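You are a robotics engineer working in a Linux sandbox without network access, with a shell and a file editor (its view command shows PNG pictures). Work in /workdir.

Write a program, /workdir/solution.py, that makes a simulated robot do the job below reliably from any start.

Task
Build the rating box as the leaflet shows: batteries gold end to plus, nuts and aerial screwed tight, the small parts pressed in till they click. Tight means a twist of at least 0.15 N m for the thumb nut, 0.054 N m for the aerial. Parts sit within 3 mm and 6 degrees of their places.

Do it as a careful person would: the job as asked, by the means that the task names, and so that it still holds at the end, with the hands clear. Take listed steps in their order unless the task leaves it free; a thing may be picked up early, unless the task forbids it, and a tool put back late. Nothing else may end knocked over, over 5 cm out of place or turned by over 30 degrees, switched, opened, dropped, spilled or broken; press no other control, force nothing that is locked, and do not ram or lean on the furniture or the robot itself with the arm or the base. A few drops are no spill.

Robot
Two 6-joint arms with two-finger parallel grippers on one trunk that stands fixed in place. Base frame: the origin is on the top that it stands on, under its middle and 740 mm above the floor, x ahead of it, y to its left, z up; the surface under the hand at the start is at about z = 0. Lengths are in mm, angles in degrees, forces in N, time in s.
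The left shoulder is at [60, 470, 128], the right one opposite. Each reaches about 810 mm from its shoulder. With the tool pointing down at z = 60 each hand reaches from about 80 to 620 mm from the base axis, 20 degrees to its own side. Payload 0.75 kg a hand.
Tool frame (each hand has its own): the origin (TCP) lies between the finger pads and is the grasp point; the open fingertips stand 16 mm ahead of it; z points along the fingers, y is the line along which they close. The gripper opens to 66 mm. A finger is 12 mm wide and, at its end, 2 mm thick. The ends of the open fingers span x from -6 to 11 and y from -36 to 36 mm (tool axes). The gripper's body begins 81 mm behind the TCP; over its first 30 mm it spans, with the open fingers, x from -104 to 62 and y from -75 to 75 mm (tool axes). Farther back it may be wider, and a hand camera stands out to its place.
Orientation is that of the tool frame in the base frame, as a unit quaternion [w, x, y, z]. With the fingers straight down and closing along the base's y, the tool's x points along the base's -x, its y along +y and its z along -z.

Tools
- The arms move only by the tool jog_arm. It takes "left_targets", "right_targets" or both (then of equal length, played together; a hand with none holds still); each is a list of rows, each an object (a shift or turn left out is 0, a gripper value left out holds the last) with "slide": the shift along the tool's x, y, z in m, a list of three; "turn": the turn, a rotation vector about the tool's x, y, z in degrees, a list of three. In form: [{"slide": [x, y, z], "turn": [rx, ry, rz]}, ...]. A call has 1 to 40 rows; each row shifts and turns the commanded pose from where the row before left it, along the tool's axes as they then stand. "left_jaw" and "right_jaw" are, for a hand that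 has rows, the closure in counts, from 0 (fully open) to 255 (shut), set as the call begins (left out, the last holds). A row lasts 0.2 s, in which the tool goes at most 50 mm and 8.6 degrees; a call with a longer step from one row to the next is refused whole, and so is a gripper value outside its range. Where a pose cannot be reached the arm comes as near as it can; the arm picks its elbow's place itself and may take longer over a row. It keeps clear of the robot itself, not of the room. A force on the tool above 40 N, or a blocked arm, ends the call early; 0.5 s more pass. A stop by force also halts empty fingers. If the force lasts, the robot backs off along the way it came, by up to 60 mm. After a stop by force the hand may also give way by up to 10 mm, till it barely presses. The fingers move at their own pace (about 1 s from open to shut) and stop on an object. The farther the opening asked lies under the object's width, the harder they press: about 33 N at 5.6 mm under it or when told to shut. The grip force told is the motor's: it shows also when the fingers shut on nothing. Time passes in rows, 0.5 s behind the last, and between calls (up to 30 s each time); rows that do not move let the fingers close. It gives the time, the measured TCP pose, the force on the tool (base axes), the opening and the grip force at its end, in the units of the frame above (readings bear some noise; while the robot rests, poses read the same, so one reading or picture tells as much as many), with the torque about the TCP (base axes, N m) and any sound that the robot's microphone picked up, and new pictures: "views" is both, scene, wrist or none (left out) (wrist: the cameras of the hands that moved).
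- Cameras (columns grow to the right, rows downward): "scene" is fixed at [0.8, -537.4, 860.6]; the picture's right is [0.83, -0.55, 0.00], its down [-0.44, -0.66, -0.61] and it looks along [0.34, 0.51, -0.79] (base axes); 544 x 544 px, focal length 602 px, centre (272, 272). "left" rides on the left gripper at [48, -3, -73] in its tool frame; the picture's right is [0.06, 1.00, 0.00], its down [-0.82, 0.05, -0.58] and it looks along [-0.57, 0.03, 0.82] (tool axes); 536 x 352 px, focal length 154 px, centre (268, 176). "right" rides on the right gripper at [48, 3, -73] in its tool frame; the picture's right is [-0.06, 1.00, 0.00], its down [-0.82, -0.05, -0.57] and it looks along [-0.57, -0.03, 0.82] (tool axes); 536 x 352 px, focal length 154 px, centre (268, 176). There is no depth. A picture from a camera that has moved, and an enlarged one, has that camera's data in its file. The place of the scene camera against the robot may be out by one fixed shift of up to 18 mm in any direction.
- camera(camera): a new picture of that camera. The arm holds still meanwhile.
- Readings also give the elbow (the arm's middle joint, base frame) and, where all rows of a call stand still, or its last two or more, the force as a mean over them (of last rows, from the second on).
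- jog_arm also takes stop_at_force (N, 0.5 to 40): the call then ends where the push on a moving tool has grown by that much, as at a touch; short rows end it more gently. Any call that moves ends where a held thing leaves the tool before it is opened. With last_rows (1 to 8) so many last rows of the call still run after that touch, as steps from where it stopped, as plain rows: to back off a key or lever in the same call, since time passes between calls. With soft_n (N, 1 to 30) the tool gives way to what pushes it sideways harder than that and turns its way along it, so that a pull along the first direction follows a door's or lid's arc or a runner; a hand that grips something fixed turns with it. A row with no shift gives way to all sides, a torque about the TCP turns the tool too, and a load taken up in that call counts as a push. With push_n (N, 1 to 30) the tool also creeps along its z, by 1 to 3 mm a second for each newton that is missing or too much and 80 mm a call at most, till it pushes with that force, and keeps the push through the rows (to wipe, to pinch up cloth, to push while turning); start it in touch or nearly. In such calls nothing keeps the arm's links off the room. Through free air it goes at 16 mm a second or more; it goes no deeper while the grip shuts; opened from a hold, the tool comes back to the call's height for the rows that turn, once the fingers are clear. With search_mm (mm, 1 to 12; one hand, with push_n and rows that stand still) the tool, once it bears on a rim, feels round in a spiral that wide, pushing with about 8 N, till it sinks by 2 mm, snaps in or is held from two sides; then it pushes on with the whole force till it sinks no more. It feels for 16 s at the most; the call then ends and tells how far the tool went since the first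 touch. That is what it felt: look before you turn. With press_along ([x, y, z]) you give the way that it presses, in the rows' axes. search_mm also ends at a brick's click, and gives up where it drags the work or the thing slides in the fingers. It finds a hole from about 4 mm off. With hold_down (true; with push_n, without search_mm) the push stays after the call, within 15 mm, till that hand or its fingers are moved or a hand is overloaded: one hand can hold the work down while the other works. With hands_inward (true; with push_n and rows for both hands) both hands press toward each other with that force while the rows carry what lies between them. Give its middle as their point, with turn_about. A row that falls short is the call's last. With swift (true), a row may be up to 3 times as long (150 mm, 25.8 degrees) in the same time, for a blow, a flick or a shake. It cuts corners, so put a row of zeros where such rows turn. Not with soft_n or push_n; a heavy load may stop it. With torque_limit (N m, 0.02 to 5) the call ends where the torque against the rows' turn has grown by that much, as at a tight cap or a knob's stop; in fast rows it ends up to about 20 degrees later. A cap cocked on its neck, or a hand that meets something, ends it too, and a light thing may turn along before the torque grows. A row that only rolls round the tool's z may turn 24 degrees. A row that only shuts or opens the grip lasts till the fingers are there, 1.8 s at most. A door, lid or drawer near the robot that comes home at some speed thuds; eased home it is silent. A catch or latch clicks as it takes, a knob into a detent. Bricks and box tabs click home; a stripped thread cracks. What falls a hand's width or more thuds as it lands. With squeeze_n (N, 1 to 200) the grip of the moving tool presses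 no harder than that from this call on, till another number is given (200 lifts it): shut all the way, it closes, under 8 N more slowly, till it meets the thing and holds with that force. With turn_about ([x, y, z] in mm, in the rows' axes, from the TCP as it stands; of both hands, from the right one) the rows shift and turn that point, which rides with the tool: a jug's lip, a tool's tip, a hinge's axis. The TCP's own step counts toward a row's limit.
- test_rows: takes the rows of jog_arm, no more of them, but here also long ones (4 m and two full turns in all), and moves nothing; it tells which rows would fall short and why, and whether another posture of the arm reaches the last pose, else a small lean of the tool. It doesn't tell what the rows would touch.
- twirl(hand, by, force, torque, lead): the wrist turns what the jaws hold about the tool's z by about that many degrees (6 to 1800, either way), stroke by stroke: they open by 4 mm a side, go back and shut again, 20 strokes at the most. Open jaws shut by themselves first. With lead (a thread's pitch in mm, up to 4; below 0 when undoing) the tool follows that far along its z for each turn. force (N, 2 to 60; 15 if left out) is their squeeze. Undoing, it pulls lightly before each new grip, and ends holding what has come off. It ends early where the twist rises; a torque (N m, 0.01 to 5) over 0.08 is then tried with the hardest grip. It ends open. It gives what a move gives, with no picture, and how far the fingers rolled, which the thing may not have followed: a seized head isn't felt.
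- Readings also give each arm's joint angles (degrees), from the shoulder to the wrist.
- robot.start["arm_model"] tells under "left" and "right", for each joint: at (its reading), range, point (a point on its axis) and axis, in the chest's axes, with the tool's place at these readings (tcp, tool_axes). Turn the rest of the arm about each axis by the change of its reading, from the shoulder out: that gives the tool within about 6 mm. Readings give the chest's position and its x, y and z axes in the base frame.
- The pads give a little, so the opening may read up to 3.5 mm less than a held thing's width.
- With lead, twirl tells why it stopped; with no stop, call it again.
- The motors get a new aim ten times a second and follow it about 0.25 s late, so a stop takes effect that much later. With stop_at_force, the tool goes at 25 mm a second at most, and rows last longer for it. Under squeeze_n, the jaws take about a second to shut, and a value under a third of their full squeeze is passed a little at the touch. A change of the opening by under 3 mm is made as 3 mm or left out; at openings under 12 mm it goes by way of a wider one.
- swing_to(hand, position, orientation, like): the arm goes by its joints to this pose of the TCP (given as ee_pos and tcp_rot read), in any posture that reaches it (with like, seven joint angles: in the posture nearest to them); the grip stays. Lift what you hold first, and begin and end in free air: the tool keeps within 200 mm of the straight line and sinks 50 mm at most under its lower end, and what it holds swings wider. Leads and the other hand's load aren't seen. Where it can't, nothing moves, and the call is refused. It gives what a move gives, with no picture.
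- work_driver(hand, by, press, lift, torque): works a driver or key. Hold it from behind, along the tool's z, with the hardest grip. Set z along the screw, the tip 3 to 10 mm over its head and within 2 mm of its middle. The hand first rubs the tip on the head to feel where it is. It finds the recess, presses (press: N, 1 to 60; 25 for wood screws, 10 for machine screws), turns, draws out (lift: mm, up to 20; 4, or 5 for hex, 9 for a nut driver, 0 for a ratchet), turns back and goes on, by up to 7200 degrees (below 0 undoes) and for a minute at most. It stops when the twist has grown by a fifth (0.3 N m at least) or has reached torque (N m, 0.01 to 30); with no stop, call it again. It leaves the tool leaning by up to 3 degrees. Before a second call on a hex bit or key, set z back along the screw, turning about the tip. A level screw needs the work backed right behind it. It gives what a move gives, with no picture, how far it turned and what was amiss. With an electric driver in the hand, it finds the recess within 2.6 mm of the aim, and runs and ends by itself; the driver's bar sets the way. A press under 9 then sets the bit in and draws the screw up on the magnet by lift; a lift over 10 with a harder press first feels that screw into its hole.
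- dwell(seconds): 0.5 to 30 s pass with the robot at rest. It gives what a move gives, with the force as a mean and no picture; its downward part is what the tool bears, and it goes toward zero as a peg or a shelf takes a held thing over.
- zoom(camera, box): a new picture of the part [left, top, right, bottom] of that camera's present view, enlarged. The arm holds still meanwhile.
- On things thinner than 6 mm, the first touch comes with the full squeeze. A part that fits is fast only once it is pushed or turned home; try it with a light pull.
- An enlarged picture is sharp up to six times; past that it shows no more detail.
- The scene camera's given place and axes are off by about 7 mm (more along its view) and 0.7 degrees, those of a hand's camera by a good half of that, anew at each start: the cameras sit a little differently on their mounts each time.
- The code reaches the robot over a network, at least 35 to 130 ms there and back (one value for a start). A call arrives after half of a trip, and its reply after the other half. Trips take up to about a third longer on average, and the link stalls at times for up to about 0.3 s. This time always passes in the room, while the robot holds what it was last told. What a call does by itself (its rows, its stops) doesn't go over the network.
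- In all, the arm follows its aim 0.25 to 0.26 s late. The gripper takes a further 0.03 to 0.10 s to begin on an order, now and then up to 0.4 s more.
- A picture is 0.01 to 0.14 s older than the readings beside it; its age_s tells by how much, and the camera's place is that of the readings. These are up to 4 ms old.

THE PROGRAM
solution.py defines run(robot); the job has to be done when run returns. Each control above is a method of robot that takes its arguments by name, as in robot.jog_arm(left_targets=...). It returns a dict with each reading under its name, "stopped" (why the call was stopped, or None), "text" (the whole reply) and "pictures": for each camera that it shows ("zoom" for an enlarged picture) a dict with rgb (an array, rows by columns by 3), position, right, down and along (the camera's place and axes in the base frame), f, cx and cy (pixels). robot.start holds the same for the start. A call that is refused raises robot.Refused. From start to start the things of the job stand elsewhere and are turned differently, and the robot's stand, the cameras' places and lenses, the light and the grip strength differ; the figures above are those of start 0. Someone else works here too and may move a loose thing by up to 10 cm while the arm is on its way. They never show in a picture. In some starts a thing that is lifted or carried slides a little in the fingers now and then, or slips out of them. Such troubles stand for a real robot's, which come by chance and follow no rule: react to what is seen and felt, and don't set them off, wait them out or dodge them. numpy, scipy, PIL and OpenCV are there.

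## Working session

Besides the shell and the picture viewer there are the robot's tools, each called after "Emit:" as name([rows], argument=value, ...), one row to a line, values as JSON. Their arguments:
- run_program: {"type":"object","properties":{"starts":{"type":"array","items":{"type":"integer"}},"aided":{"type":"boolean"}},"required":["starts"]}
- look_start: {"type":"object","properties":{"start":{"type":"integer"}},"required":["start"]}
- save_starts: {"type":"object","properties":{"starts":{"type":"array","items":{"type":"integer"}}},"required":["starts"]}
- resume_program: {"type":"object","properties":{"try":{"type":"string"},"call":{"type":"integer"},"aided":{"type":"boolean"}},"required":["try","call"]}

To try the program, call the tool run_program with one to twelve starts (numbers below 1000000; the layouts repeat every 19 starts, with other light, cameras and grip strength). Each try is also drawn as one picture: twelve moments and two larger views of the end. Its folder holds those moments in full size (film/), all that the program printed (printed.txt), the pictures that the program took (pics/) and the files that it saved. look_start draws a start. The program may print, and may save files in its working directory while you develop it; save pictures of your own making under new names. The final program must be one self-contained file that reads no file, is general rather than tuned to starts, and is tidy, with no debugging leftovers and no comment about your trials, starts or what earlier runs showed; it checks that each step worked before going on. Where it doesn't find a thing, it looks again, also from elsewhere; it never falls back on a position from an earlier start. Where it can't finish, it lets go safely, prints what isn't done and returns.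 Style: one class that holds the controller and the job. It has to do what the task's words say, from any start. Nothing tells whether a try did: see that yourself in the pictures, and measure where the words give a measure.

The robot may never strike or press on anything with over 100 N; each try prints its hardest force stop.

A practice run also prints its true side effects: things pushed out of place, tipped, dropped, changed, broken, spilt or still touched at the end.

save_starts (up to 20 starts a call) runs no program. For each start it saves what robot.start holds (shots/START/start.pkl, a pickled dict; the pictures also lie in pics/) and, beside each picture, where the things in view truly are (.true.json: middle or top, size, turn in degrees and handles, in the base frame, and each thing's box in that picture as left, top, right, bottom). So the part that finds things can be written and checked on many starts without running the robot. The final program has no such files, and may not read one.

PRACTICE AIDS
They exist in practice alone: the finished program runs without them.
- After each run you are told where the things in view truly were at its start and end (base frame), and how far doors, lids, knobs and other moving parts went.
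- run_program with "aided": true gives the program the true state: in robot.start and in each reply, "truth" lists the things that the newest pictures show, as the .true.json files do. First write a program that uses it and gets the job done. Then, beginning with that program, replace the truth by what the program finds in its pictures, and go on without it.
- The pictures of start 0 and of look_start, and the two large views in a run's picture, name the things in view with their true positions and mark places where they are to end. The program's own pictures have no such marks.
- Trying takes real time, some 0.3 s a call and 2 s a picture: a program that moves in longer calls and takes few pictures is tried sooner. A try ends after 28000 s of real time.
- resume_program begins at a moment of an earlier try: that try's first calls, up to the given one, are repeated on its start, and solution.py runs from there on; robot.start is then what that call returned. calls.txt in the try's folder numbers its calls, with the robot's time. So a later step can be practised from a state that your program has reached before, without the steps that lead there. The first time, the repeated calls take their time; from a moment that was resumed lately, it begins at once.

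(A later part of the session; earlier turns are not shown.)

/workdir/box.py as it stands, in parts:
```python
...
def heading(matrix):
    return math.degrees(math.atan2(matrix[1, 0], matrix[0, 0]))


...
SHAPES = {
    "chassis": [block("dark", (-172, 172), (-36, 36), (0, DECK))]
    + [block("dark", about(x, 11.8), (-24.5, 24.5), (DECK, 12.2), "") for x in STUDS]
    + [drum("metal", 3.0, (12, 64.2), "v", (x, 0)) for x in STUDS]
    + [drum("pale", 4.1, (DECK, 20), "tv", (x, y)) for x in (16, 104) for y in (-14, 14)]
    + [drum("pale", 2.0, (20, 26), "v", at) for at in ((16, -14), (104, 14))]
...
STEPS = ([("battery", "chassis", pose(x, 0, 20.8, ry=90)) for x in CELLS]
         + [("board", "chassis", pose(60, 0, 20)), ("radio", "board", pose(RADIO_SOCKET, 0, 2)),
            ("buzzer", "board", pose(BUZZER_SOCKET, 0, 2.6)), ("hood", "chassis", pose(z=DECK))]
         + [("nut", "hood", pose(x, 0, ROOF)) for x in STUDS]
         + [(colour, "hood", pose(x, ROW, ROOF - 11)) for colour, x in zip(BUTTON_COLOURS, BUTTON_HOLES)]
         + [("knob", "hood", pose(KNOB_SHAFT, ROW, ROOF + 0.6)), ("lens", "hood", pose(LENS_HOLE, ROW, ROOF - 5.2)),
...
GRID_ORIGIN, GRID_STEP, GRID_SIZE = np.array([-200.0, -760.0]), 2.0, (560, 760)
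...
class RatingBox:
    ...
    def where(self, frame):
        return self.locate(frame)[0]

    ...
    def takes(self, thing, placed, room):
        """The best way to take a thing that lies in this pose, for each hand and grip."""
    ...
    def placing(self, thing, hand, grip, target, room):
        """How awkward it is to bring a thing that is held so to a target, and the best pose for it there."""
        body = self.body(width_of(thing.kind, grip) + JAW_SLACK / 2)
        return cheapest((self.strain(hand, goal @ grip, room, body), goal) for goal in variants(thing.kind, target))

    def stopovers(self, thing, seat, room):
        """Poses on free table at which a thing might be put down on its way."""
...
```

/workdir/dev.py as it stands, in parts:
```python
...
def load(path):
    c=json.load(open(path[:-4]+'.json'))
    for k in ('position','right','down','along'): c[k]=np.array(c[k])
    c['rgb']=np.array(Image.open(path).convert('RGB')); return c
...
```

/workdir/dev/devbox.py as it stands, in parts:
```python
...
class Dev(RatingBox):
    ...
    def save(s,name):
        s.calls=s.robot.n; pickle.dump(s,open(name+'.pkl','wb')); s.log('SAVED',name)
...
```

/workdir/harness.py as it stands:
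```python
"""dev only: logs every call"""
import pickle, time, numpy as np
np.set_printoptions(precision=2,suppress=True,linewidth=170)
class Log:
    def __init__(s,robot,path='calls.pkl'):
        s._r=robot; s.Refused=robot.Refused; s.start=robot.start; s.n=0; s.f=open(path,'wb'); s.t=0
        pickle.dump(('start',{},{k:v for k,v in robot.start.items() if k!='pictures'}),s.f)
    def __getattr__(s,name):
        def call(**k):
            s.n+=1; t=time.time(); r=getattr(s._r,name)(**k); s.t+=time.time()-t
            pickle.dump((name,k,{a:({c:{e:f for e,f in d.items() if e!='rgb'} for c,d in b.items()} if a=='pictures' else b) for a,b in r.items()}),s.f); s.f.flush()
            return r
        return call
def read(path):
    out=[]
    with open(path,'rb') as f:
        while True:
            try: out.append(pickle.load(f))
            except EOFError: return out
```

```bash
cd /workdir && cat src/h_handle.py
```

```text
    # ------------------------------------------------------------ taking and putting down

    def box_of(self, thing):
        return carry(self.where(thing), corners(*bounds(thing.shape)))

    def close_look(self, hand, thing, margin):
        """Measures a thing on the table from near by."""
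        for shift, turn in ((2.5, 2), (10, 10)):
            self.loosen(thing, on_table(thing.kind, shift, turn) * np.array([1, 1, 0, 0, 0, 1]))
            if self.track(self.look_at(hand, self.box_of(thing), margin + shift), thing, 0.2):
                return
        self.lose(thing)
        raise RuntimeError(f"the {thing.kind} is not where it was")

    def sink_to(self, hand, tool):
        """Goes down to a pose's height, making up for what friction holds back."""
        self.send(hand, self.aims_along(hand, self.line_to(hand, tool)), pace=6)
        for _ in range(3):
            short = (self.where(hand) - tool)[2, 3]
            if short < 0.8 or self.arms[hand].force[2] > 5:
                break
            aim = shifted(tool_at(hand, self.arms[hand].aim), z=-short)
            self.send(hand, [joints_at(hand, aim, self.arms[hand].aim)], pace=3)

    def clasp(self, hand, thing, within=3.0):
        """Shuts the fingers on a thing that lies between them. Gives whether they met it at its width."""
        arm, held = self.arms[hand], inverse(self.where(hand)) @ self.where(thing)
        span = span_of(thing.kind, inverse(held))
        self.set_jaws(hand, 0, rest=3)
        if arm.opening < 3 or abs(arm.opening - np.ptp(span) + 1.4) > within:
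            self.set_jaws(hand, max(np.ptp(span), arm.opening) + JAW_SLACK, rest=2)
            return False
        self.put(thing, hand, shifted(held, y=-span.mean()), (1.2, 0.3, 1.0, 1, 1, 1.5))
        arm.load = thing
        return True

    def pick(self, thing, move):
        """Takes a thing from the table."""
        hand = move.hand
        if thing.parent is not None:
            self.put(thing, None, move.start, (1, 1, 1, 2, 2, 2))
        thing.pose = thing.lay = move.start
        self.park(OTHER[hand])
        self.travel(hand, shifted(move.start @ move.grip, z=STANDOFF), opening=FULL_OPENING)
        self.close_look(hand, thing, 22)
        tip = carry(self.where(thing) @ move.grip, (0, 0, FINGERTIP))[2]
        above = min(self.box_of(thing)[:, 2].max() - tip + 6, 28)
        self.settle(hand, shifted(self.where(thing) @ move.grip, z=above), 2.0)
        self.close_look(hand, thing, 8)
        tool = self.where(thing) @ move.grip
        self.settle(hand, shifted(tool, z=above), 0.6, opening=width_of(thing.kind, move.grip) + JAW_SLACK)
        self.sink_to(hand, tool)
        if not self.clasp(hand, thing):
            thing.decoys.append(middle_of(thing.shape, thing.pose))
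            self.lose(thing)
            raise RuntimeError(f"the fingers missed the {thing.kind}")
        self.rise(hand, STANDOFF, pace=15)

    def tool_for(self, thing, goal):
        """The tool's pose that brings the held thing to a goal."""
        return goal @ inverse(thing.pose)

    def check_grip(self, picture, thing):
        """Measures how a thing sits in the fingers, where it may have slid. Gives whether that could be seen."""
        before = self.snapshot()
        for deviations in ((0.7, 0.1, 0.7, 0.3, 0.7, 0.3), (4, 0.3, 4, 1, 8, 1)):
            self.loosen(thing, deviations)
            if thing.kind == "lens" and thing.pose[2, 2] < 0:  # the outline of its dome does not tell how it leans
                self.pin(slice(thing.slot.start + 3, thing.slot.stop))
            if self.track(picture, thing, 0.1):
                return True
        self.restore(before)
        return False

    def let_go(self, hand, thing, parent, placed, deviations):
        """Opens the fingers and comes to rest above the thing."""
        above = shifted(self.where(hand), z=30)
        self.relax(hand)
        self.arms[hand].load = None
        self.put(thing, parent, placed, deviations)
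        self.set_jaws(hand, self.arms[hand].opening + JAW_SLACK / 2 + 3, rest=2)
        self.anchor(hand)
        self.rise(hand, 30, pace=10)
        if norm((self.where(hand) - above)[:2, 3]) > 6:
            self.settle(hand, above, 3)

    def set_down(self, hand, thing, goal):
        """Puts the held thing on the table."""
        self.travel(hand, shifted(self.tool_for(thing, goal), z=STANDOFF))
        self.check_grip(self.look_at(hand, self.box_of(thing)), thing)
        self.settle(hand, shifted(self.tool_for(thing, goal), z=10), 2)
        self.press(hand, 4, 10)
        self.let_go(hand, thing, None, shifted(goal, *(self.where(thing) - goal)[:2, 3]), on_table(thing.kind, 3, 3))
        self.rise(hand, bounds(thing.shape)[1][2])

    def receive(self, taker, thing, grip):
        """Closes in on a thing that the other hand holds out. Pictures tell where it is sideways, and a touch how far off."""
        def close_in(back, doubt):
            self.loosen(thing, (doubt, doubt, 0, 0, 0, 0))
            if not self.track(self.look_at(taker, self.box_of(thing), 4 + 3 * doubt, 5), thing, 0.2):
                raise RuntimeError(f"the {taker} camera does not show the {thing.kind}")
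            self.settle(taker, self.where(thing) @ grip @ pose(z=-back), 0.8 + back / 20)

        close_in(35, 10)
        close_in(20, 2)
        self.set_jaws(taker, 0, rest=3)
        self.send(taker, [], rest=14, push_n=4)
        tip = carry(inverse(self.where(thing)) @ self.where(taker), (3, 0, FINGERTIP))
        thing.pose = thing.pose @ pose(z=tip[2] - bounds(thing.shape)[1][2])
        self.arms[taker].lead = np.zeros(6)
        self.anchor(taker)
        self.glide(taker, self.line_to(taker, self.where(taker) @ pose(z=-15)), pace=8)
        self.set_jaws(taker, FULL_OPENING, rest=3)
        close_in(4, 2)
        close_in(0, 1)
        if not self.clasp(taker, thing, 1.5):
            raise RuntimeError(f"the {taker} hand missed the {thing.kind}")

    def hand_over(self, giver, thing):
        """Passes a thing that is held by its foot to the other hand, which takes it by its head."""
        taker = OTHER[giver]
        grips = [pose(rz=heading(inverse(thing.pose)) + turn) @ upright_grip(thing.kind) for turn in (90, -90)]
        placed, grip = self.meeting(giver, inverse(thing.pose), grips)
        for hand, tool in ((giver, self.tool_for(thing, placed)), (taker, placed @ grip @ pose(z=-70))):
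            self.travel(hand, pointing_down(270, SIDE[hand] * 200, 260))
            self.travel(hand, tool, opening=FULL_OPENING if hand == taker else None)
        self.check_grip(self.look_at(giver, self.box_of(thing)), thing)
        before = self.snapshot()
        thing.cover = finger_blocks(self.arms[giver].opening, thing.pose)
        try:
            overlap = max(block.high[2] for block in thing.cover) - carry(grip, (0, 0, FINGERTIP))[2]
            if overlap > 9 + 1.2 * (width_of(thing.kind, grip) - 16):
                raise RuntimeError(f"the {thing.kind} sits too deep in the fingers")
            self.receive(taker, thing, shifted(grip, z=np.clip(overlap - 4, 0, 2.5)))
        except RuntimeError:
            thing.cover = []
            self.restore(before)
            self.set_jaws(taker, FULL_OPENING, rest=3)
            self.back_away(taker)
            if self.holder(thing):
                self.put_aside(thing)
            raise
        thing.cover, held = [], thing.pose
        self.restore(before)
        self.put(thing, taker, held, (1.5, 0.3, 2.5, 0, 0, 0))
        self.arms[giver].load = None
        self.set_jaws(giver, FULL_OPENING, rest=3)
        self.back_away(giver)
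        self.travel(taker, pointing_down(240, SIDE[taker] * 300, 260))
        self.check_grip(self.look_at(taker, self.box_of(thing), zoom=4), thing)

    def put_aside(self, thing):
        """Puts a held thing on free table."""
        hand, room = self.holder(thing), self.room()
        best = cheapest(self.placing(thing, hand, inverse(thing.pose), stop, room) for stop in self.stopovers(thing, self.where(thing), room))
        if math.isinf(best[0]):
            raise RuntimeError(f"there is no room to put the {thing.kind} down")
        self.set_down(hand, thing, best[1])

    def back_away(self, hand):
        self.glide(hand, self.line_to(hand, self.where(hand) @ pose(z=-60)), pace=15)
        self.park(hand)

    # ------------------------------------------------------------ fitting

    def offset(self, thing, base, seat):
        """How far a thing is from its seat, along the base axes, and how far it leans."""
        placed, goal = self.where(thing), self.where(base) @ seat
        axis = 2 if thing.kind in ROUND else slice(3)
        return (placed - goal)[:3, 3], math.degrees(np.abs(placed - goal)[:3, axis].max())

    def measure_base(self, picture, base):
        """Measures the box, which may have shifted on the table."""
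        root = self.root(base)
        for shift, turn in ((0.4, 0.1), (8, 3)):
            self.loosen(root, (shift, shift, 0, 0, 0, turn))
            if self.track(picture, base, 0.05) is not False:
                return
        root.last_place, self.box_adrift = self.where(root)[:3, 3], True
        raise RuntimeError(f"the {base.kind} is not where it was")

    def rehearse(self, thing, move):
        """Measures the chassis from the pose in which the hand will hide it with this thing."""
        hand, chassis = move.hand, self.chassis
        tool = shifted(move.goal @ move.grip, z=ENTRIES[thing.kind][0] + 3.5)
        on_chassis = inverse(self.where(chassis)) @ tool
        self.park(OTHER[hand])
        self.travel(hand, shifted(tool, z=STANDOFF), opening=FULL_OPENING)
        for within in (None, 3, 2):
            if within:
                self.settle(hand, self.where(chassis) @ on_chassis, within)
            self.measure_base(self.look_at(hand, carry(self.where(hand), [(60, 0, 50), (-150, 0, 50)]), 36, 2), chassis)
        self.rehearsal = hand, self.arms[hand].q, inverse(self.where(hand)) @ self.where(chassis)
        self.rise(hand, STANDOFF)

    def recall(self):
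        """Puts the estimate of the chassis where the rehearsal saw it."""
        (hand, q, seen), self.rehearsal = self.rehearsal, None
        arm = self.arms[hand]
        now, arm.q = arm.q, q
        self.chassis.pose = self.where(hand) @ seen
        arm.q = now

    def sight(self, hand, thing, base, seat):
        """Measures the held thing, and what it goes onto, in one picture."""
        around = carry(self.where(base) @ seat, corners((-20, -20, 0), (20, 20, 0)))
        ahead = carry(self.where(hand), [(70, 0, 40), (3, 0, 12), (-20, 0, 16)])
        picture = self.look_at(hand, np.vstack([ahead, around]), 3, 2.0)
        self.check_grip(picture, thing)
        if thing is not self.hood:
            self.measure_base(picture, base)

    def hover(self, hand, thing, base, seat, within, aside=(0, 0)):
        """Brings the held thing to just above its seat."""
        tool = shifted(self.tool_for(thing, self.where(base) @ seat), *aside, ENTRIES[thing.kind][0] + 3.5)
        self.settle(hand, tool, within, bounds(thing.shape)[1][0])

    def gauge(self, hand, thing, base, seat):
        """Sees how far a thing is from its seat while it is pressed and the arm flexes; the estimate stays as it is."""
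        before = self.snapshot()
        self.loosen(self.root(base), (1, 1, 3, 0.3, 0.3, 0.2))
        self.sight(hand, thing, base, seat)
        miss = self.offset(thing, base, seat)[0]
        self.restore(before)
        return miss

    def push_in(self, hand, thing, base, seat, search):
        """Sets the held thing down on its place and pushes it in. Gives whether it is in, and how far off it first touched."""
        rim, rest = ENTRIES[thing.kind]

        def measure():
            miss = np.zeros(3) if self.clicked else self.gauge(hand, thing, base, seat)
            return miss, miss[2] < min((rim + rest) / 2, rim - 2.5) and norm(miss[:2]) < 4

        self.press(hand, 5, 11)
        first, entered = measure()
        caught = entered
        if not entered and norm(first[:2]) < search + 1:
            caught = "it sank" in (self.press(hand, 8, rows=2, search_mm=search)["stopped"] or "")
            miss, entered = measure()
            caught |= thing.kind in ROUND and norm(miss[:2]) < 2
        if thing.kind in CLICKING and (entered or caught):
            for force in (10, 15, 20):
                if not self.clicked:
                    self.press(hand, force)
            entered = measure()[1]
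        return entered, first

    def insert(self, hand, thing, base, seat):
        """Sets the held thing into its place, with a new look and aim after each miss. Gives whether it went in."""
        self.travel(hand, shifted(self.tool_for(thing, self.where(base) @ seat), z=STANDOFF))
        self.sight(hand, thing, base, seat)
        self.hover(hand, thing, base, seat, 2.5)
        if self.rehearsal:
            self.recall()
        aside, self.clicked = np.zeros(2), False
        for search in (5, 6, 8) if thing is self.hood else (2.5, 2.5, 3, 3, 4):
            self.sight(hand, thing, base, seat)
            self.hover(hand, thing, base, seat, 0.6, aside)
            before = self.offset(thing, base, seat)[0]
            entered, miss = self.push_in(hand, thing, base, seat, search)
            if entered:
                return True
            aside = 0.7 * np.clip(before - miss, -1.5, 1.5)[:2]
            self.relax(hand)
            self.rise(hand, max(ENTRIES[thing.kind][0] + 6 - self.offset(thing, base, seat)[0][2], 6), pace=6)
        self.rise(hand, STANDOFF)
        return False

    def inspect(self, hand, thing, base, seat):
        """Measures a thing that was let go in its place, if need be from farther off. Gives its offset and lean."""
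        for last in (False, False, True):
            if last:
                self.rise(hand, 15 + bounds(thing.shape)[1][2] / 2)
                self.glide(hand, self.line_to(hand, self.where(hand) @ pose(x=15)), pace=10)
            picture = self.look_at(hand, self.box_of(thing), 25, 2.5)
            if thing is self.hood:
                self.loosen(self.chassis, (3, 3, 0, 0, 0, 0.5))
            else:
                self.measure_base(picture, base)
            if self.track(picture, thing, 0.1):
                return self.offset(thing, base, seat)
            self.loosen(thing, (2.5, 2.5, 2.5, 7, 7, 3))
        self.lose(thing)
        raise RuntimeError(f"the {thing.kind} did not stay in its place")

    def thumb(self, hand, thing, base, seat, force):
        """Presses on the highest part of a thing with the shut fingertips."""
        placed = self.where(thing)
        ends = [(0, 0, -14), (0, 0, 14)] if thing.kind == "battery" else [(0, 0, bounds(thing.shape)[1][2])]
        point = max(carry(placed, ends), key=lambda each: each[2]) + (0, 0, 7 * (thing.kind == "battery"))
        tool = self.where(hand)
        tool = shifted(tool, *point - carry(tool, (3.5, 0, FINGERTIP)))
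        self.set_jaws(hand, 0, rest=2)
        self.settle(hand, shifted(tool, z=6), 1.0)
        for each in (8, force):
            self.press(hand, each)
        self.relax(hand)
        self.rise(hand, 20, pace=10)
        self.set_jaws(hand, 3 * JAW_SLACK, rest=2)

    def secure(self, hand, thing, base, seat):
        """Sees to it that a thing which was let go in its place sits right."""
        for force in (20, 30, None):
            miss, lean = self.inspect(hand, thing, base, seat)
            sits = norm(miss[:2]) < 2.5 and miss[2] < 3 and lean < (8 if self.clicked else 4.5)
            if sits and (self.clicked or thing.kind not in CLICKING or not force):
                self.put(thing, base, seat, (0.2, 0.2, 0.2, 0.1, 0.1, 0.05))
                thing.fitted = True
                return
            if norm(miss[:2]) > 4 or thing.kind not in CLICKING or not force:
                break
            self.thumb(hand, thing, base, seat, force)
        self.put(thing, None, self.where(thing), (1, 1, 1, 2, 2, 2))
        raise RuntimeError(f"the {thing.kind} does not sit right")

    def roll_range(self, hand):
        """How far the wrist can roll back and forth from where it is, with the hand clear of everything."""
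        tool, room, points = self.where(hand), self.room(), gripper_points(30)
        ends = []
        for turns in np.outer((-1, 1), np.arange(20, 111, 10)):
            clouds = np.array([carry(tool @ pose(rz=turn), points[points[:, 2] < -60]) for turn in turns])
            free = (clearance(room, clouds, 10) >= 8) & (np.abs(self.arms[hand].q[5] - SIDE[hand] * turns) < 155)
            ends.append(turns[max(np.append(free, False).argmin() - 1, 0)])
        return ends

    def run_down(self, hand, thing, opening, by):
        """Turns a thing on its thread, stroke by stroke, till it resists. Gives how far it was turned."""
        arm, (twist, pitch, step) = self.arms[hand], THREADS[thing.kind]
        start, end = self.roll_range(hand)[::int(np.sign(by))]
        middle, turned, at = arm.q[5], 0, 0
        while abs(turned) < abs(by):
            stopped = self.roll(hand, end - at, step, 0, torque_limit=0.05 + twist / 3 if by > 0 else 1.0)
            stroke = SIDE[hand] * (middle - arm.q[5]) - at
            turned, at = turned + stroke, at + stroke
            if stopped:
                break
            self.send(hand, [joints_at(hand, tool_at(hand, arm.aim) @ pose(z=pitch * stroke / 360), arm.aim)], opening=opening)
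            self.roll(hand, start - at, 22, opening)
            at = start
        self.set_jaws(hand, opening, rest=3)
        self.roll(hand, -at, 22, opening)
        return turned

    def tighten(self, hand, thing, opening):
        """Turns a thing on in small steps while the wrist feels the twist. Gives the highest twist that it held."""
        def felt_after_step(jaws):
            self.roll(hand, 2.5, 2.5, jaws)
            return self.arms[hand].torque[2]

        self.roll(hand, -20, 22, opening)
        friction = np.mean([felt_after_step(opening) for _ in range(4)])
        felt, twist = [felt_after_step(0), felt_after_step(0)], 0
        while len(felt) < 10 and twist < THREADS[thing.kind][0] + 0.06:
            felt.append(felt_after_step(0))
            twist = max(twist, np.mean(felt[-3:]) - friction)
        self.set_jaws(hand, opening, rest=3)
        return twist

    def screw(self, hand, thing, base, seat, height):
        """Turns a thing that stands on its thread till it is down and tight, centring the fingers anew for each bout."""
        enough, pitch, _ = THREADS[thing.kind]
        grip = pose(rz=heading(inverse(self.where(base) @ seat) @ self.where(hand)) + 180) @ upright_grip(thing.kind)
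        opening = width_of(thing.kind, grip) + 8
        resisted, stuck = False, 0
        self.arms[hand].load = None
        self.put(thing, base, shifted(seat, z=height), (0.3, 0.3, 1, 0.5, 0.5, 0))
        for bout in range(12):
            twist, turned, before = 0, 0, height
            self.relax(hand)
            if resisted and height < 2:
                twist, resisted = self.tighten(hand, thing, opening), False
            else:
                by = -500 if stuck == 2 else 1300
                turned = self.run_down(hand, thing, opening, by)
                resisted = 0 <= turned < by
            self.put(thing, base, shifted(seat, z=max(height - pitch * turned / 360, 0)), (0.3, 0.3, 1, 0.5, 0.5, 0))
            self.loosen(self.root(base), (1.5, 1.5, 0, 0, 0, 0.5))
            self.anchor(hand)
            self.glide(hand, self.line_to(hand, shifted(self.where(thing) @ grip, z=16)), pace=6)
            height = max(self.inspect(hand, thing, base, seat)[0][2], 0)
            if twist > enough + (0.045 if bout < 5 else 0.025) and height < 2:
                thing.fitted = True
                self.rise(hand, bounds(thing.shape)[1][2], pace=10)
                return
            stuck = (stuck + 1) % 3 if height > max(before - 0.7, 2) else 0
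            self.settle(hand, self.where(thing) @ grip, 0.6)
        raise RuntimeError(f"the {thing.kind} does not get tight")

    def come_back(self, hand, thing, base, seat, grip):
        """Returns to a thing that was left in its place before it was made fast, and finishes with it."""
        self.put(thing, base, shifted(seat, z=2), (0.4, 0.4, 3, 0.5, 0.5, 0.1))
        self.park(OTHER[hand])
        self.travel(hand, shifted(self.where(thing) @ grip, z=70), opening=width_of(thing.kind, grip) + 9)
        for above in (50, 25):
            self.settle(hand, shifted(self.where(thing) @ grip, z=above), 1.5)
            height = max(self.inspect(hand, thing, base, seat)[0][2], 0)
        if thing.kind in THREADS:
            self.settle(hand, self.where(thing) @ grip, 0.6)
            self.screw(hand, thing, base, seat, height)
        else:
            self.secure(hand, thing, base, seat)
```

```bash
cd /workdir && for s in 14 18; do echo "== $s"; grep -E "STEP|PLAN|SETBACK|DROPPED|FOUND|SKIPPED|END|SURVEY|SETDOWN" runs/051_start$s/log.txt | sed 's/  */ /g' | cut -c1-170; done
```

```text
== 14
36 SURVEY missing []
36 STEP 0 battery
36 PLAN battery left cost 1.4 final True from [423. 424. 15.] to [354. 248. 21.] pitch 0 0s
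48 DROPPED battery from [356. 292. 111.]
48 SETBACK RuntimeError: dropped ['insert', 'travel', 'glide', 'drift', 'send']
60 FOUND battery ([383.0, 354.0, 6.0], 87) pics 19-23 true ['([389.0, 355.0, 7.0], 12)', '([469.0, 395.0, 15.0], 10)']
60 PLAN battery left cost 1.4 final True from [382. 353. 6.] to [353. 249. 21.] pitch 0 0s
83 STEP 1 battery
83 PLAN battery left cost 1.4 final True from [465. 399. 15.] to [355. 184. 21.] pitch 0 0s
109 STEP 2 board
109 SETBACK RuntimeError: no hand can bring the board to its place ['plan']
110 SETBACK RuntimeError: no hand can bring the board to its place ['plan']
111 SETBACK RuntimeError: no hand can bring the board to its place ['plan']
111 SETBACK RuntimeError: no hand can bring the board to its place ['plan']
111 SETBACK RuntimeError: no hand can bring the board to its place ['plan']
111 END 2 fitted, setbacks 5 pics 35 wall 215 robot 128 cpu 34
== 18
62 SURVEY missing []
62 STEP 0 battery
62 PLAN battery left cost 6.4 final False from [463. 303. 15.] to [250. -0. 7.] pitch 0 7s
75 SETDOWN battery [250. -0. 7.]
84 PLAN battery right cost 1.4 final True from [251. -0. 7.] to [ 374. -136. 21.] pitch 0 0s
88 SETBACK RuntimeError: the battery is not where it was ['pick', 'close_look']
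103 FOUND battery ([221.0, -100.0, 13.0], 88) pics 34-38 true ['([221.0, -96.0, 7.0], 169)', '([505.0, 322.0, 15.0], 11)']
103 PLAN battery right cost 3.8 final True from [ 221. -100. 13.] to [ 374. -136. 21.] pitch 0 0s
140 STEP 1 battery
140 PLAN battery left cost 3.6 final True from [513. 323. 14.] to [366. -73. 21.] pitch 20 0s
147 SETBACK RuntimeError: the battery is not where it was ['pick', 'close_look']
159 FOUND battery ([509.0, 319.0, 14.0], 87) pics 48-52 true ['([374.0, -135.0, 21.0], 169)', '([505.0, 322.0, 15.0], 11)']
159 PLAN battery left cost 3.7 final True from [509. 318. 14.] to [366. -73. 21.] pitch 20 0s
164 SETBACK RuntimeError: the battery is not where it was ['pick', 'close_look']
176 FOUND battery ([506.0, 321.0, 9.0], 88) pics 56-60 true ['([374.0, -135.0, 21.0], 169)', '([505.0, 322.0, 15.0], 11)']
176 PLAN battery left cost 3.6 final True from [507. 320. 9.] to [366. -73. 21.] pitch 20 0s
189 DROPPED battery from [484. 270. 126.]
189 SETBACK RuntimeError: dropped ['insert', 'travel', 'glide', 'drift', 'send']
200 FOUND battery ([479.0, 303.0, 14.0], 88) pics 64-68 true ['([374.0, -135.0, 21.0], 169)', '([478.0, 304.0, 15.0], 11)']
200 PLAN battery left cost 3.6 final True from [479. 303. 14.] to [367. -73. 21.] pitch 20 0s
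205 SETBACK RuntimeError: the battery is not where it was ['pick', 'close_look']
217 FOUND battery ([476.0, 301.0, 9.0], 88) pics 72-76 true ['([374.0, -135.0, 21.0], 169)', '([478.0, 304.0, 15.0], 11)']
217 PLAN battery left cost 3.6 final True from [476. 300. 9.] to [367. -73. 21.] pitch 20 0s
240 STEP 2 board
240 PLAN board left cost 2.0 final True from [173. 252. 18.] to [354. 30. 20.] pitch 0 0s
272 STEP 3 radio
272 PLAN radio right cost 1.7 final True from [249. -91. -0.] to [356. 3. 21.] pitch 10 0s
309 STEP 4 buzzer
309 PLAN buzzer left cost 2.5 final True from [269. 312. 0.] to [349. 56. 21.] pitch 0 0s
327 DROPPED buzzer from [320. 213. 96.]
327 SETBACK RuntimeError: dropped ['insert', 'travel', 'glide', 'drift', 'send']
339 FOUND buzzer ([281.0, 274.0, 9.0], 89) pics 102-106 true ['([281.0, 275.0, 9.0], 90)']
339 PLAN buzzer left cost 9.9 final True from [285. 280. 9.] to [350. 56. 21.] pitch 35 5s
372 STEP 5 hood
372 SETBACK RuntimeError: no hand can bring the hood to its place ['plan']
373 SETBACK RuntimeError: no hand can bring the hood to its place ['plan']
374 SETBACK RuntimeError: no hand can bring the hood to its place ['plan']
374 SETBACK RuntimeError: no hand can bring the hood to its place ['plan']
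374 SETBACK RuntimeError: no hand can bring the hood to its place ['plan']
374 END 5 fitted, setbacks 5 pics 113 wall 720 robot 541 cpu 93
```

```bash
cd /workdir && cat dev/pl.py; cat dev/ov.py; cat dev/calls.py; ls dev
```

```text
import sys; sys.path[:0]=['/workdir/dev']
from devbox import *
def dry(path):
    b=pickle.load(open(path,'rb')); out=[]; b.log=lambda *a:None
    for t in b.things: t.shape=SHAPES[t.kind]; t.lay=pose()
    for kind,base,seat in STEPS:
        th=[t for t in b.things if t.kind==kind and not t.fitted][0]; base=getattr(b,base); o=kind[:4]+':'; t0=time.time()
        for k in range(5):
            try: m=b.plan(th,b.where(base)@seat)
            except RuntimeError as e: o+='FAIL'; break
            o+=f'{m.hand[0]}{m.cost:.0f}'+('' if m.final else 'h' if m.goal is None else 's')
            if m.final: break
            if th.parent is None: th.lay=m.start
            if m.goal is None: th.parent=OTHER[m.hand]; th.pose=inverse(upright_grip(kind))
            else: th.parent=None; th.pose=m.goal
        out.append(o+(f'({time.time()-t0:.0f}s)' if time.time()-t0>2 else ''))
        th.parent,th.pose,th.fitted=base,seat,True
    return out
if __name__=='__main__':
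    for p in sys.argv[1:]: print(p[-7:],*dry(f'runs/{p}/surveyed.pkl'))
import sys,glob
from PIL import Image
# usage: ov.py run cols items...   item = number (overlay) | pN (raw picture) | path
run=glob.glob('/workdir/runs/'+sys.argv[1]+'*')[0]; cols=int(sys.argv[2]); ims=[]
raw=sorted(f for f in glob.glob(run+'/pics/*.png') if '/000_' not in f and 'scene' not in f)
for a in sys.argv[3:]:
    if '-' in a and a.replace('-','').isdigit(): lo,hi=map(int,a.split('-')); ims+=[Image.open(f'{run}/ov/{k:03d}.jpg') for k in range(lo,hi+1) if glob.glob(f'{run}/ov/{k:03d}.jpg')]
    elif a.isdigit(): ims.append(Image.open(f'{run}/ov/{int(a):03d}.jpg'))
    elif a[0]=='p' and a[1:].lstrip('-').isdigit(): ims.append(Image.open(raw[int(a[1:])]))
    else: ims.append(Image.open(run+'/'+a))
w,h=536,352; W=Image.new('RGB',(w*min(cols,len(ims)),h*((len(ims)+cols-1)//cols)))
for k,i in enumerate(ims):
    i=i.convert('RGB'); i.thumbnail((w,h)); W.paste(i,(w*(k%cols),h*(k//cols)))
W.save('/workdir/v/a.png')
"""python dev/calls.py RUN from to [-t]"""
import sys,glob; sys.path[:0]=['/workdir']
from harness import *
C=read(glob.glob('/workdir/runs/'+sys.argv[1]+'*')[0]+'/calls.pkl')
import re
off=0
try:
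    off=int(open(glob.glob('/workdir/runs/'+sys.argv[1]+'*')[0]+'/offset').read())
except Exception: pass
for i in range(int(sys.argv[2]),int(sys.argv[3])+1):
    n,k,r=C[i-off]
    h='left' if 'left_targets' in k or k.get('camera')=='left' or k.get('hand')=='left' else 'right'
    rows=k.get(h+'_targets',[]); sl=np.sum([x.get('slide',[0,0,0]) for x in rows],0)*1000 if rows else ''
    print(i,n,h[0],len(rows),np.round(sl,1) if len(rows) else '',{a:(np.round(b,2).tolist() if not isinstance(b,str) else b) for a,b in k.items() if 'targets' not in a and a not in('box','camera','hand','press_along')},r.get('time_s'),r.get(h+'_ee_pos'),r.get(h+'_wrist_force'),r.get(h+'_opening'),r.get('heard') or '',r['stopped'] or '')
    if '-t' in sys.argv: print('   ',r['text'][:900])
__pycache__
bench.py
calls.py
cm.py
data.py
devbox.py
dims.py
ed.py
fing.pkl
fing.py
fing2.pkl
fing2.py
ho.py
lf.py
ov.py
pl.py
pl2.py
replay.py
stiff.py
sv.py
sv2.py
sv3.pkl
sv3.py
t.py
wr.py
wr2.py
```

```bash
cd /workdir && ls shots/14/pics shots/18/pics; python - <<'E'
from PIL import Image
W=Image.new('RGB',(1088,544))
for i,s in enumerate((14,18)):
    W.paste(Image.open(f'runs/051_start{s}/pics/000_scene.png'),(544*i,0))
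W.save('v/a.png')
E
cat > dev/why.py <<'E'
import sys; sys.path[:0]=['/workdir/dev']
from devbox import *
b=pickle.load(open(sys.argv[1],'rb')); b.log=lambda *a:None
for t in b.things:
    t.shape=SHAPES[t.kind]
    if t.pose is not None and not t.fitted: print(t.kind,b.where(t)[:3,3].round(),round(heading(b.where(t))),end='; ')
print()
kind=sys.argv[2]; th=[t for t in b.things if t.kind==kind and not t.fitted][0]
_,base,seat=[s for s in STEPS if s[0]==kind][0]; seat=b.where(getattr(b,base))@seat
room=b.room(but=(th,)); T=b.takes(th,b.where(th),room)
for c,h,spun,g in T:
    tool=spun@g; print('take',round(c,1),h,'pitch',round(math.degrees(math.acos(-tool[2,2]))),'yaw',round(heading(tool)),'place',round(b.placing(th,h,g,seat,room)[0],1))
S=b.stopovers(th,seat,room); print(len(S),'stops',[(s[:2,3].round().tolist(),round(heading(s))) for s in S[:100:5]])
E
python dev/why.py runs/051_start14/setback109.pkl board;python dev/why.py runs/051_start18/setback372.pkl hood
```

```text
shots/14/pics:
000_left.json
000_left.png
000_left.true.json
000_right.json
000_right.png
000_right.true.json
000_scene.json
000_scene.png
000_scene.true.json

shots/18/pics:
000_left.json
000_left.png
000_left.true.json
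000_right.json
000_right.png
000_right.true.json
000_scene.json
000_scene.png
000_scene.true.json
chassis [358. 140.   0.] -87; hood [481. 169.  -0.] 90; board [200. 431.  18.] -95; radio [185. 110.  -0.] 127; buzzer [104.  43.   0.] 1; nut [245.  20.   0.] 0; nut [ 79. 184.   0.] 0; red [ 206. -289.    0.] 0; orange [ 381. -109.    0.] 0; yellow [ 536. -162.   -0.] 0; green [ 463. -157.   -0.] -1; blue [322. -76.   0.] 0; knob [100. -59.   0.] 0; lens [269. -49.  20.] 0; aerial [ 258. -175.    4.] -14; 
take 5.9 left pitch 35 yaw 85 place inf
84 stops [([170.0, 220.0], -95), ([90.0, -220.0], -95), ([90.0, -200.0], -65), ([90.0, 260.0], -35), ([350.0, -260.0], -35), ([150.0, -160.0], -5), ([110.0, -140.0], 25), ([150.0, 280.0], 55), ([90.0, -260.0], 55), ([90.0, -160.0], 85), ([150.0, 260.0], 115), ([310.0, -280.0], 115), ([90.0, -220.0], 145), ([110.0, 300.0], 175), ([130.0, 280.0], -155), ([90.0, -260.0], -155), ([90.0, -200.0], -125)]
chassis [360. -31.  -1.] 97; hood [481.  38.   0.] -91; nut [335. 266.  -0.] 0; nut [ 424. -250.    0.] 0; red [ 544. -332.    0.] 0; orange [ 91. -73.  -0.] -1; yellow [ 255. -327.    0.] 0; green [ 493. -215.   -0.] 0; blue [164.  30.   0.] 0; knob [ 130. -259.    0.] 0; lens [ 369. -471.   20.] 0; aerial [ 352. -297.    4.] 3; 
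take 1.6 left pitch 20 yaw 89 place inf
take 1.6 left pitch 20 yaw -91 place inf
take 2.3 left pitch 32 yaw 89 place inf
take 5.0 left pitch 10 yaw -91 place inf
take 5.9 right pitch 32 yaw -91 place inf
6 stops [([470.0, 20.0], -91), ([350.0, -400.0], -151)]
```

View /workdir/v/a.png

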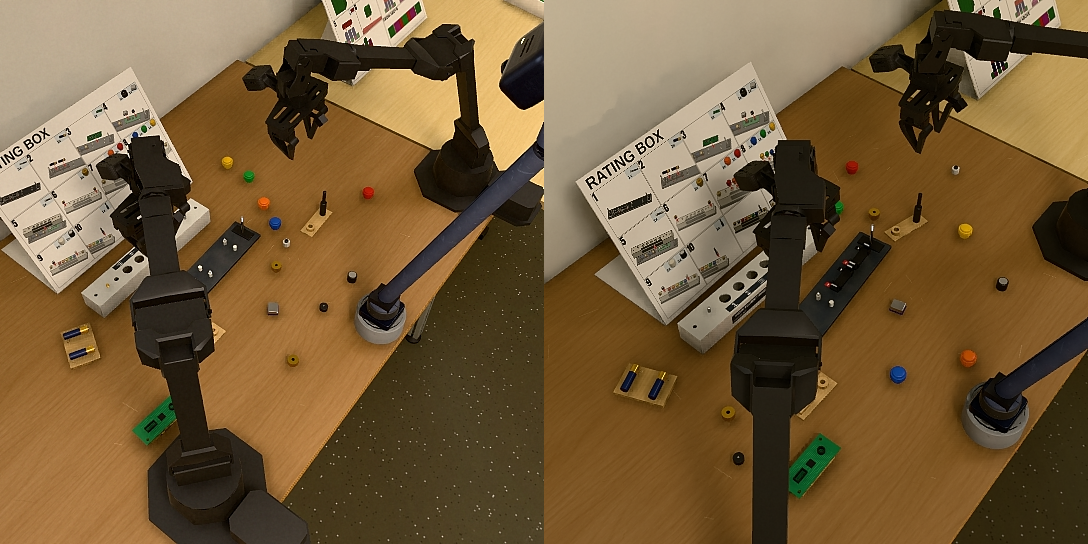

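```bash
cd /workdir && cat > dev/mp.py <<'E'
import sys; sys.path[:0]=['/workdir/dev']
from devbox import *
ims=[]
for p in sys.argv[1:]:
    b=pickle.load(open(p,'rb')); b.log=lambda *a:None
    for t in b.things: t.shape=SHAPES[t.kind]
    room=b.room(); im=np.zeros((*GRID_SIZE,3),np.uint8)+200; im[b.clutter]=(120,120,120); im[room[0]>0]=(200,40,40)
    for x in range(0,800,100): im[int((x+200)/2)]//=2
    for y in range(-700,701,100): im[:,int((y+760)/2)]//=2
    ims.append(im[50:450,80:680][::-1,::-1])
Image.fromarray(np.vstack([np.hstack(ims[i:i+2]+[ims[0]*0]*(len(ims[i:i+2])==1)) for i in range(0,len(ims),2)])).save('v/a.png')
E
python dev/mp.py runs/051_start18/setback372.pkl runs/051_start14/setback109.pkl runs/051_start15/surveyed.pkl runs/051_start17/surveyed.pkl
```

```text
(no output)
```

View /workdir/v/a.png

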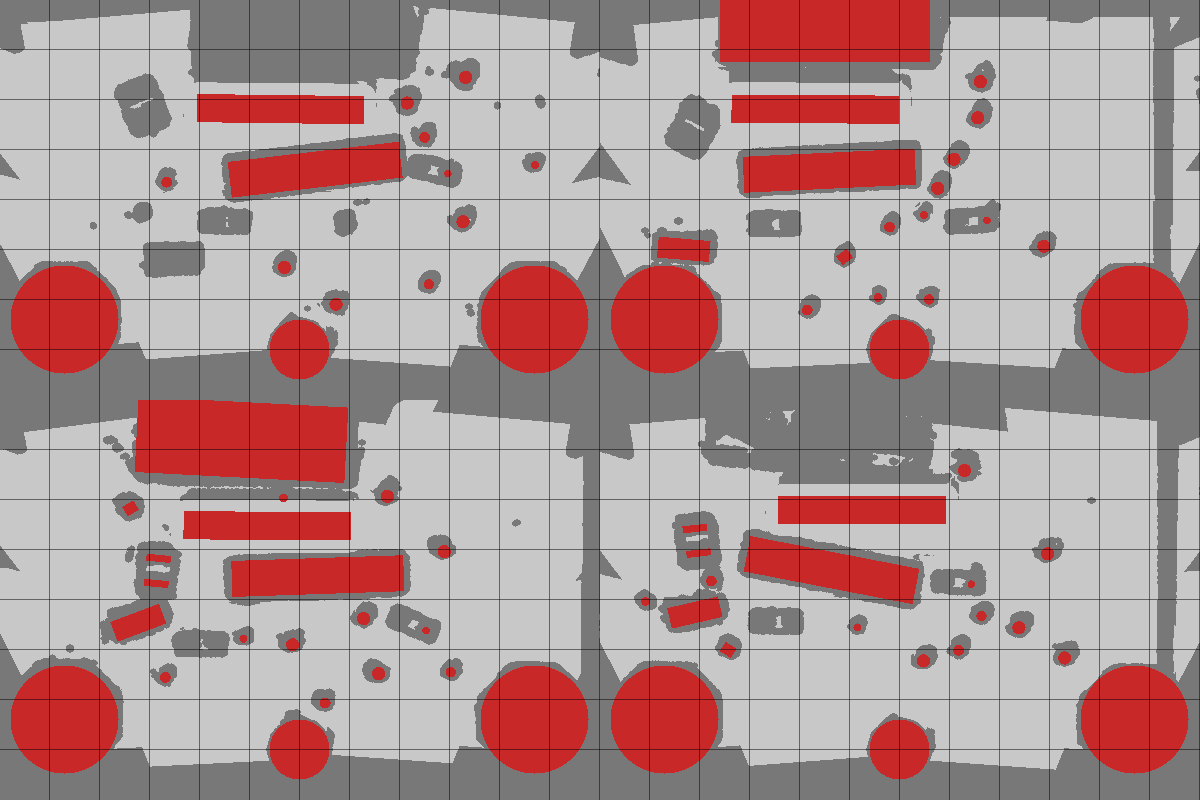

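```bash
cd /workdir && cat dev/replay.py; echo ----; cat dev/lf.py; echo ----; cat harness.py; python - <<'E'
import json
for s in (15,17,18):
    T={}
    for c in ('scene','left','right'):
        j=json.load(open(f'shots/{s}/pics/000_{c}.true.json'))
        for t in (j if isinstance(j,list) else j['things']): T[(t['name'],tuple(t['centre']))]=t
    print(s,[(n[:12],c,T[n,c]['yaw']) for n,c in T if 'button' not in n])
E
```

```text
import sys; sys.path[:0]=['/workdir/dev']
from devbox import *
import harness, glob, json
class Replay:
    """plays a recorded whole run back; stops where the record ends"""
    class Refused(Exception): pass
    def __init__(s,run,skip=0):
        run=glob.glob('/workdir/runs/'+run+'*')[0]; s.L=harness.read(run+'/calls.pkl'); s.n=0; s.k=0
        s.pics=[p for p in sorted(glob.glob(run+'/pics/*.png')) if '/000_' not in p]
        s.start=dict(s.L[0][2]); s.start['pictures']={}
        for c in ('left','right'):
            f=f'{run}/pics/000_{c}'
            if os.path.exists(f+'.png'):
                d=json.load(open(f+'.json')); d['rgb']=np.array(Image.open(f+'.png').convert('RGB')); s.start['pictures'][c]=d
        while s.n<skip: s.next()
    def next(s):
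        s.n+=1; name,k,r=s.L[s.n]
        for c,d in r.get('pictures',{}).items(): d['rgb']=np.array(Image.open(s.pics[s.k]).convert('RGB')); s.k+=1
        return r
    def __getattr__(s,name):
        def call(**k):
            if s.n+1>=len(s.L) or s.L[s.n+1][0]!=name: raise SystemError(f'replay parts at {s.n}: {name}')
            return s.next()
        return call
def moves(run):
    L=harness.read(glob.glob('/workdir/runs/'+run+'*')[0]+'/calls.pkl'); seen={}
    for n,(name,k,r) in enumerate(L):
        for t in r.get('truth',[]):
            if t['name'] in('battery','thumb nut'): continue
            o=seen.get(t['name'])
            if o and t['centre'][2]<30 and o[1]['centre'][2]<30 and (norm(np.subtract(t['centre'],o[1]['centre']))>5 or abs(t['tilt']-o[1]['tilt'])>8): print(t['name'],'calls',o[0],n,o[1]['centre'],o[1]['yaw'],o[1]['tilt'],'->',t['centre'],t['yaw'],t['tilt'])
            seen[t['name']]=n,t
----
from sv import *
from scipy.optimize import least_squares
p=json.load(open('start0/pics/000_scene.json')); pic=SimpleNamespace(camera=camera_pose(p),focus=p['f'],centre=np.array([p['cx'],p['cy']]))
uv=np.array([(498,119),(397,262),(270,143)],float)
def res(x):
    W=pose(x[0],x[1],0,rz=x[2])@pose(ry=-x[3]); P=carry(W,[(x[4],-x[5]/2,0),(0,-x[5]/2,0),(0,x[5]/2,0),(x[4]*.85,x[5]/2,0)])
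    q=project(pic,P); a,b=np.array([270,143.]),np.array([333,0.]); n=np.array([b[1]-a[1],a[0]-b[0]]);n/=norm(n)
    return np.r_[(q[:3]-uv).ravel(),(q[3]-a)@n]
r=least_squares(res,[560,20,0,62,260,330]); print(r.x,r.fun)
import os
print(os.listdir('shots/0'),os.listdir('shots/0/pics'))
for s in range(19):
    T={}
    for f in glob.glob(f'shots/{s}/**/*.true.json',recursive=True):
        d=json.load(open(f)); d=d if isinstance(d,list) else d['things']
        for t in d: T[(t['name'],tuple(t['centre']))]=t
    g=lambda n:[(*map(int,t['centre'][:2]),int(t['yaw'])) for t in T.values() if n in t['name']][:1]
    print(s,len(T),'ch',g('chassis'),'hood',g('hood'),'board',g('board'),'bat',g('battery'),'lens',g('lens'),[t['tilt'] for t in T.values() if 'lens' in t['name']],'aer',g('aerial'))
----
"""dev only: logs every call"""
import pickle, time, numpy as np
np.set_printoptions(precision=2,suppress=True,linewidth=170)
class Log:
    def __init__(s,robot,path='calls.pkl'):
        s._r=robot; s.Refused=robot.Refused; s.start=robot.start; s.n=0; s.f=open(path,'wb'); s.t=0
        pickle.dump(('start',{},{k:v for k,v in robot.start.items() if k!='pictures'}),s.f)
    def __getattr__(s,name):
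        def call(**k):
            s.n+=1; t=time.time(); r=getattr(s._r,name)(**k); s.t+=time.time()-t
            pickle.dump((name,k,{a:({c:{e:f for e,f in d.items() if e!='rgb'} for c,d in b.items()} if a=='pictures' else b) for a,b in r.items()}),s.f); s.f.flush()
            return r
        return call
def read(path):
    out=[]
    with open(path,'rb') as f:
        while True:
            try: out.append(pickle.load(f))
            except EOFError: return out
15 [('rating box c', (340.0, -32.0, 33.0), 92.0), ('circuit boar', (247.0, 323.0, 22.0), -69.0), ('rating box h', (440.0, 70.0, 28.0), -90.0), ('battery', (326.0, 287.0, 15.0), -95.0), ('battery', (375.0, 283.0, 15.0), -95.0), ('radio module', (474.0, 340.0, 8.0), 121.0), ('buzzer', (497.0, 38.0, 8.0), -8.0), ('thumb nut', (90.0, -51.0, 9.0), 145.0), ('thumb nut', (139.0, 268.0, 9.0), -11.0), ('volume knob', (153.0, -300.0, 9.0), -134.0), ('lamp lens', (217.0, 113.0, 10.0), 177.0)]
17 [('rating box c', (359.0, 139.0, 33.0), -101.0), ('circuit boar', (275.0, 411.0, 22.0), -77.0), ('rating box h', (480.0, 79.0, 28.0), -90.0), ('battery', (391.0, 404.0, 15.0), -83.0), ('battery', (440.0, 410.0, 15.0), -83.0), ('buzzer', (296.0, 509.0, 8.0), 62.0), ('thumb nut', (202.0, -117.0, 9.0), 92.0), ('thumb nut', (338.0, 378.0, 9.0), -90.0), ('volume knob', (271.0, -162.0, 9.0), 141.0), ('lamp lens', (247.0, 86.0, 10.0), -68.0), ('aerial', (333.0, -141.0, 42.0), 177.0)]
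18 [('rating box c', (361.0, -28.0, 33.0), 97.0), ('circuit boar', (174.0, 254.0, 22.0), -88.0), ('rating box h', (481.0, 40.0, 28.0), -91.0), ('battery', (461.0, 303.0, 15.0), -67.0), ('battery', (507.0, 323.0, 15.0), -67.0), ('radio module', (250.0, -88.0, 8.0), -166.0), ('buzzer', (269.0, 313.0, 8.0), 88.0), ('thumb nut', (335.0, 267.0, 9.0), 45.0), ('thumb nut', (422.0, -248.0, 9.0), 172.0), ('volume knob', (131.0, -256.0, 9.0), -146.0), ('lamp lens', (368.0, -466.0, 10.0), 179.0)]
```

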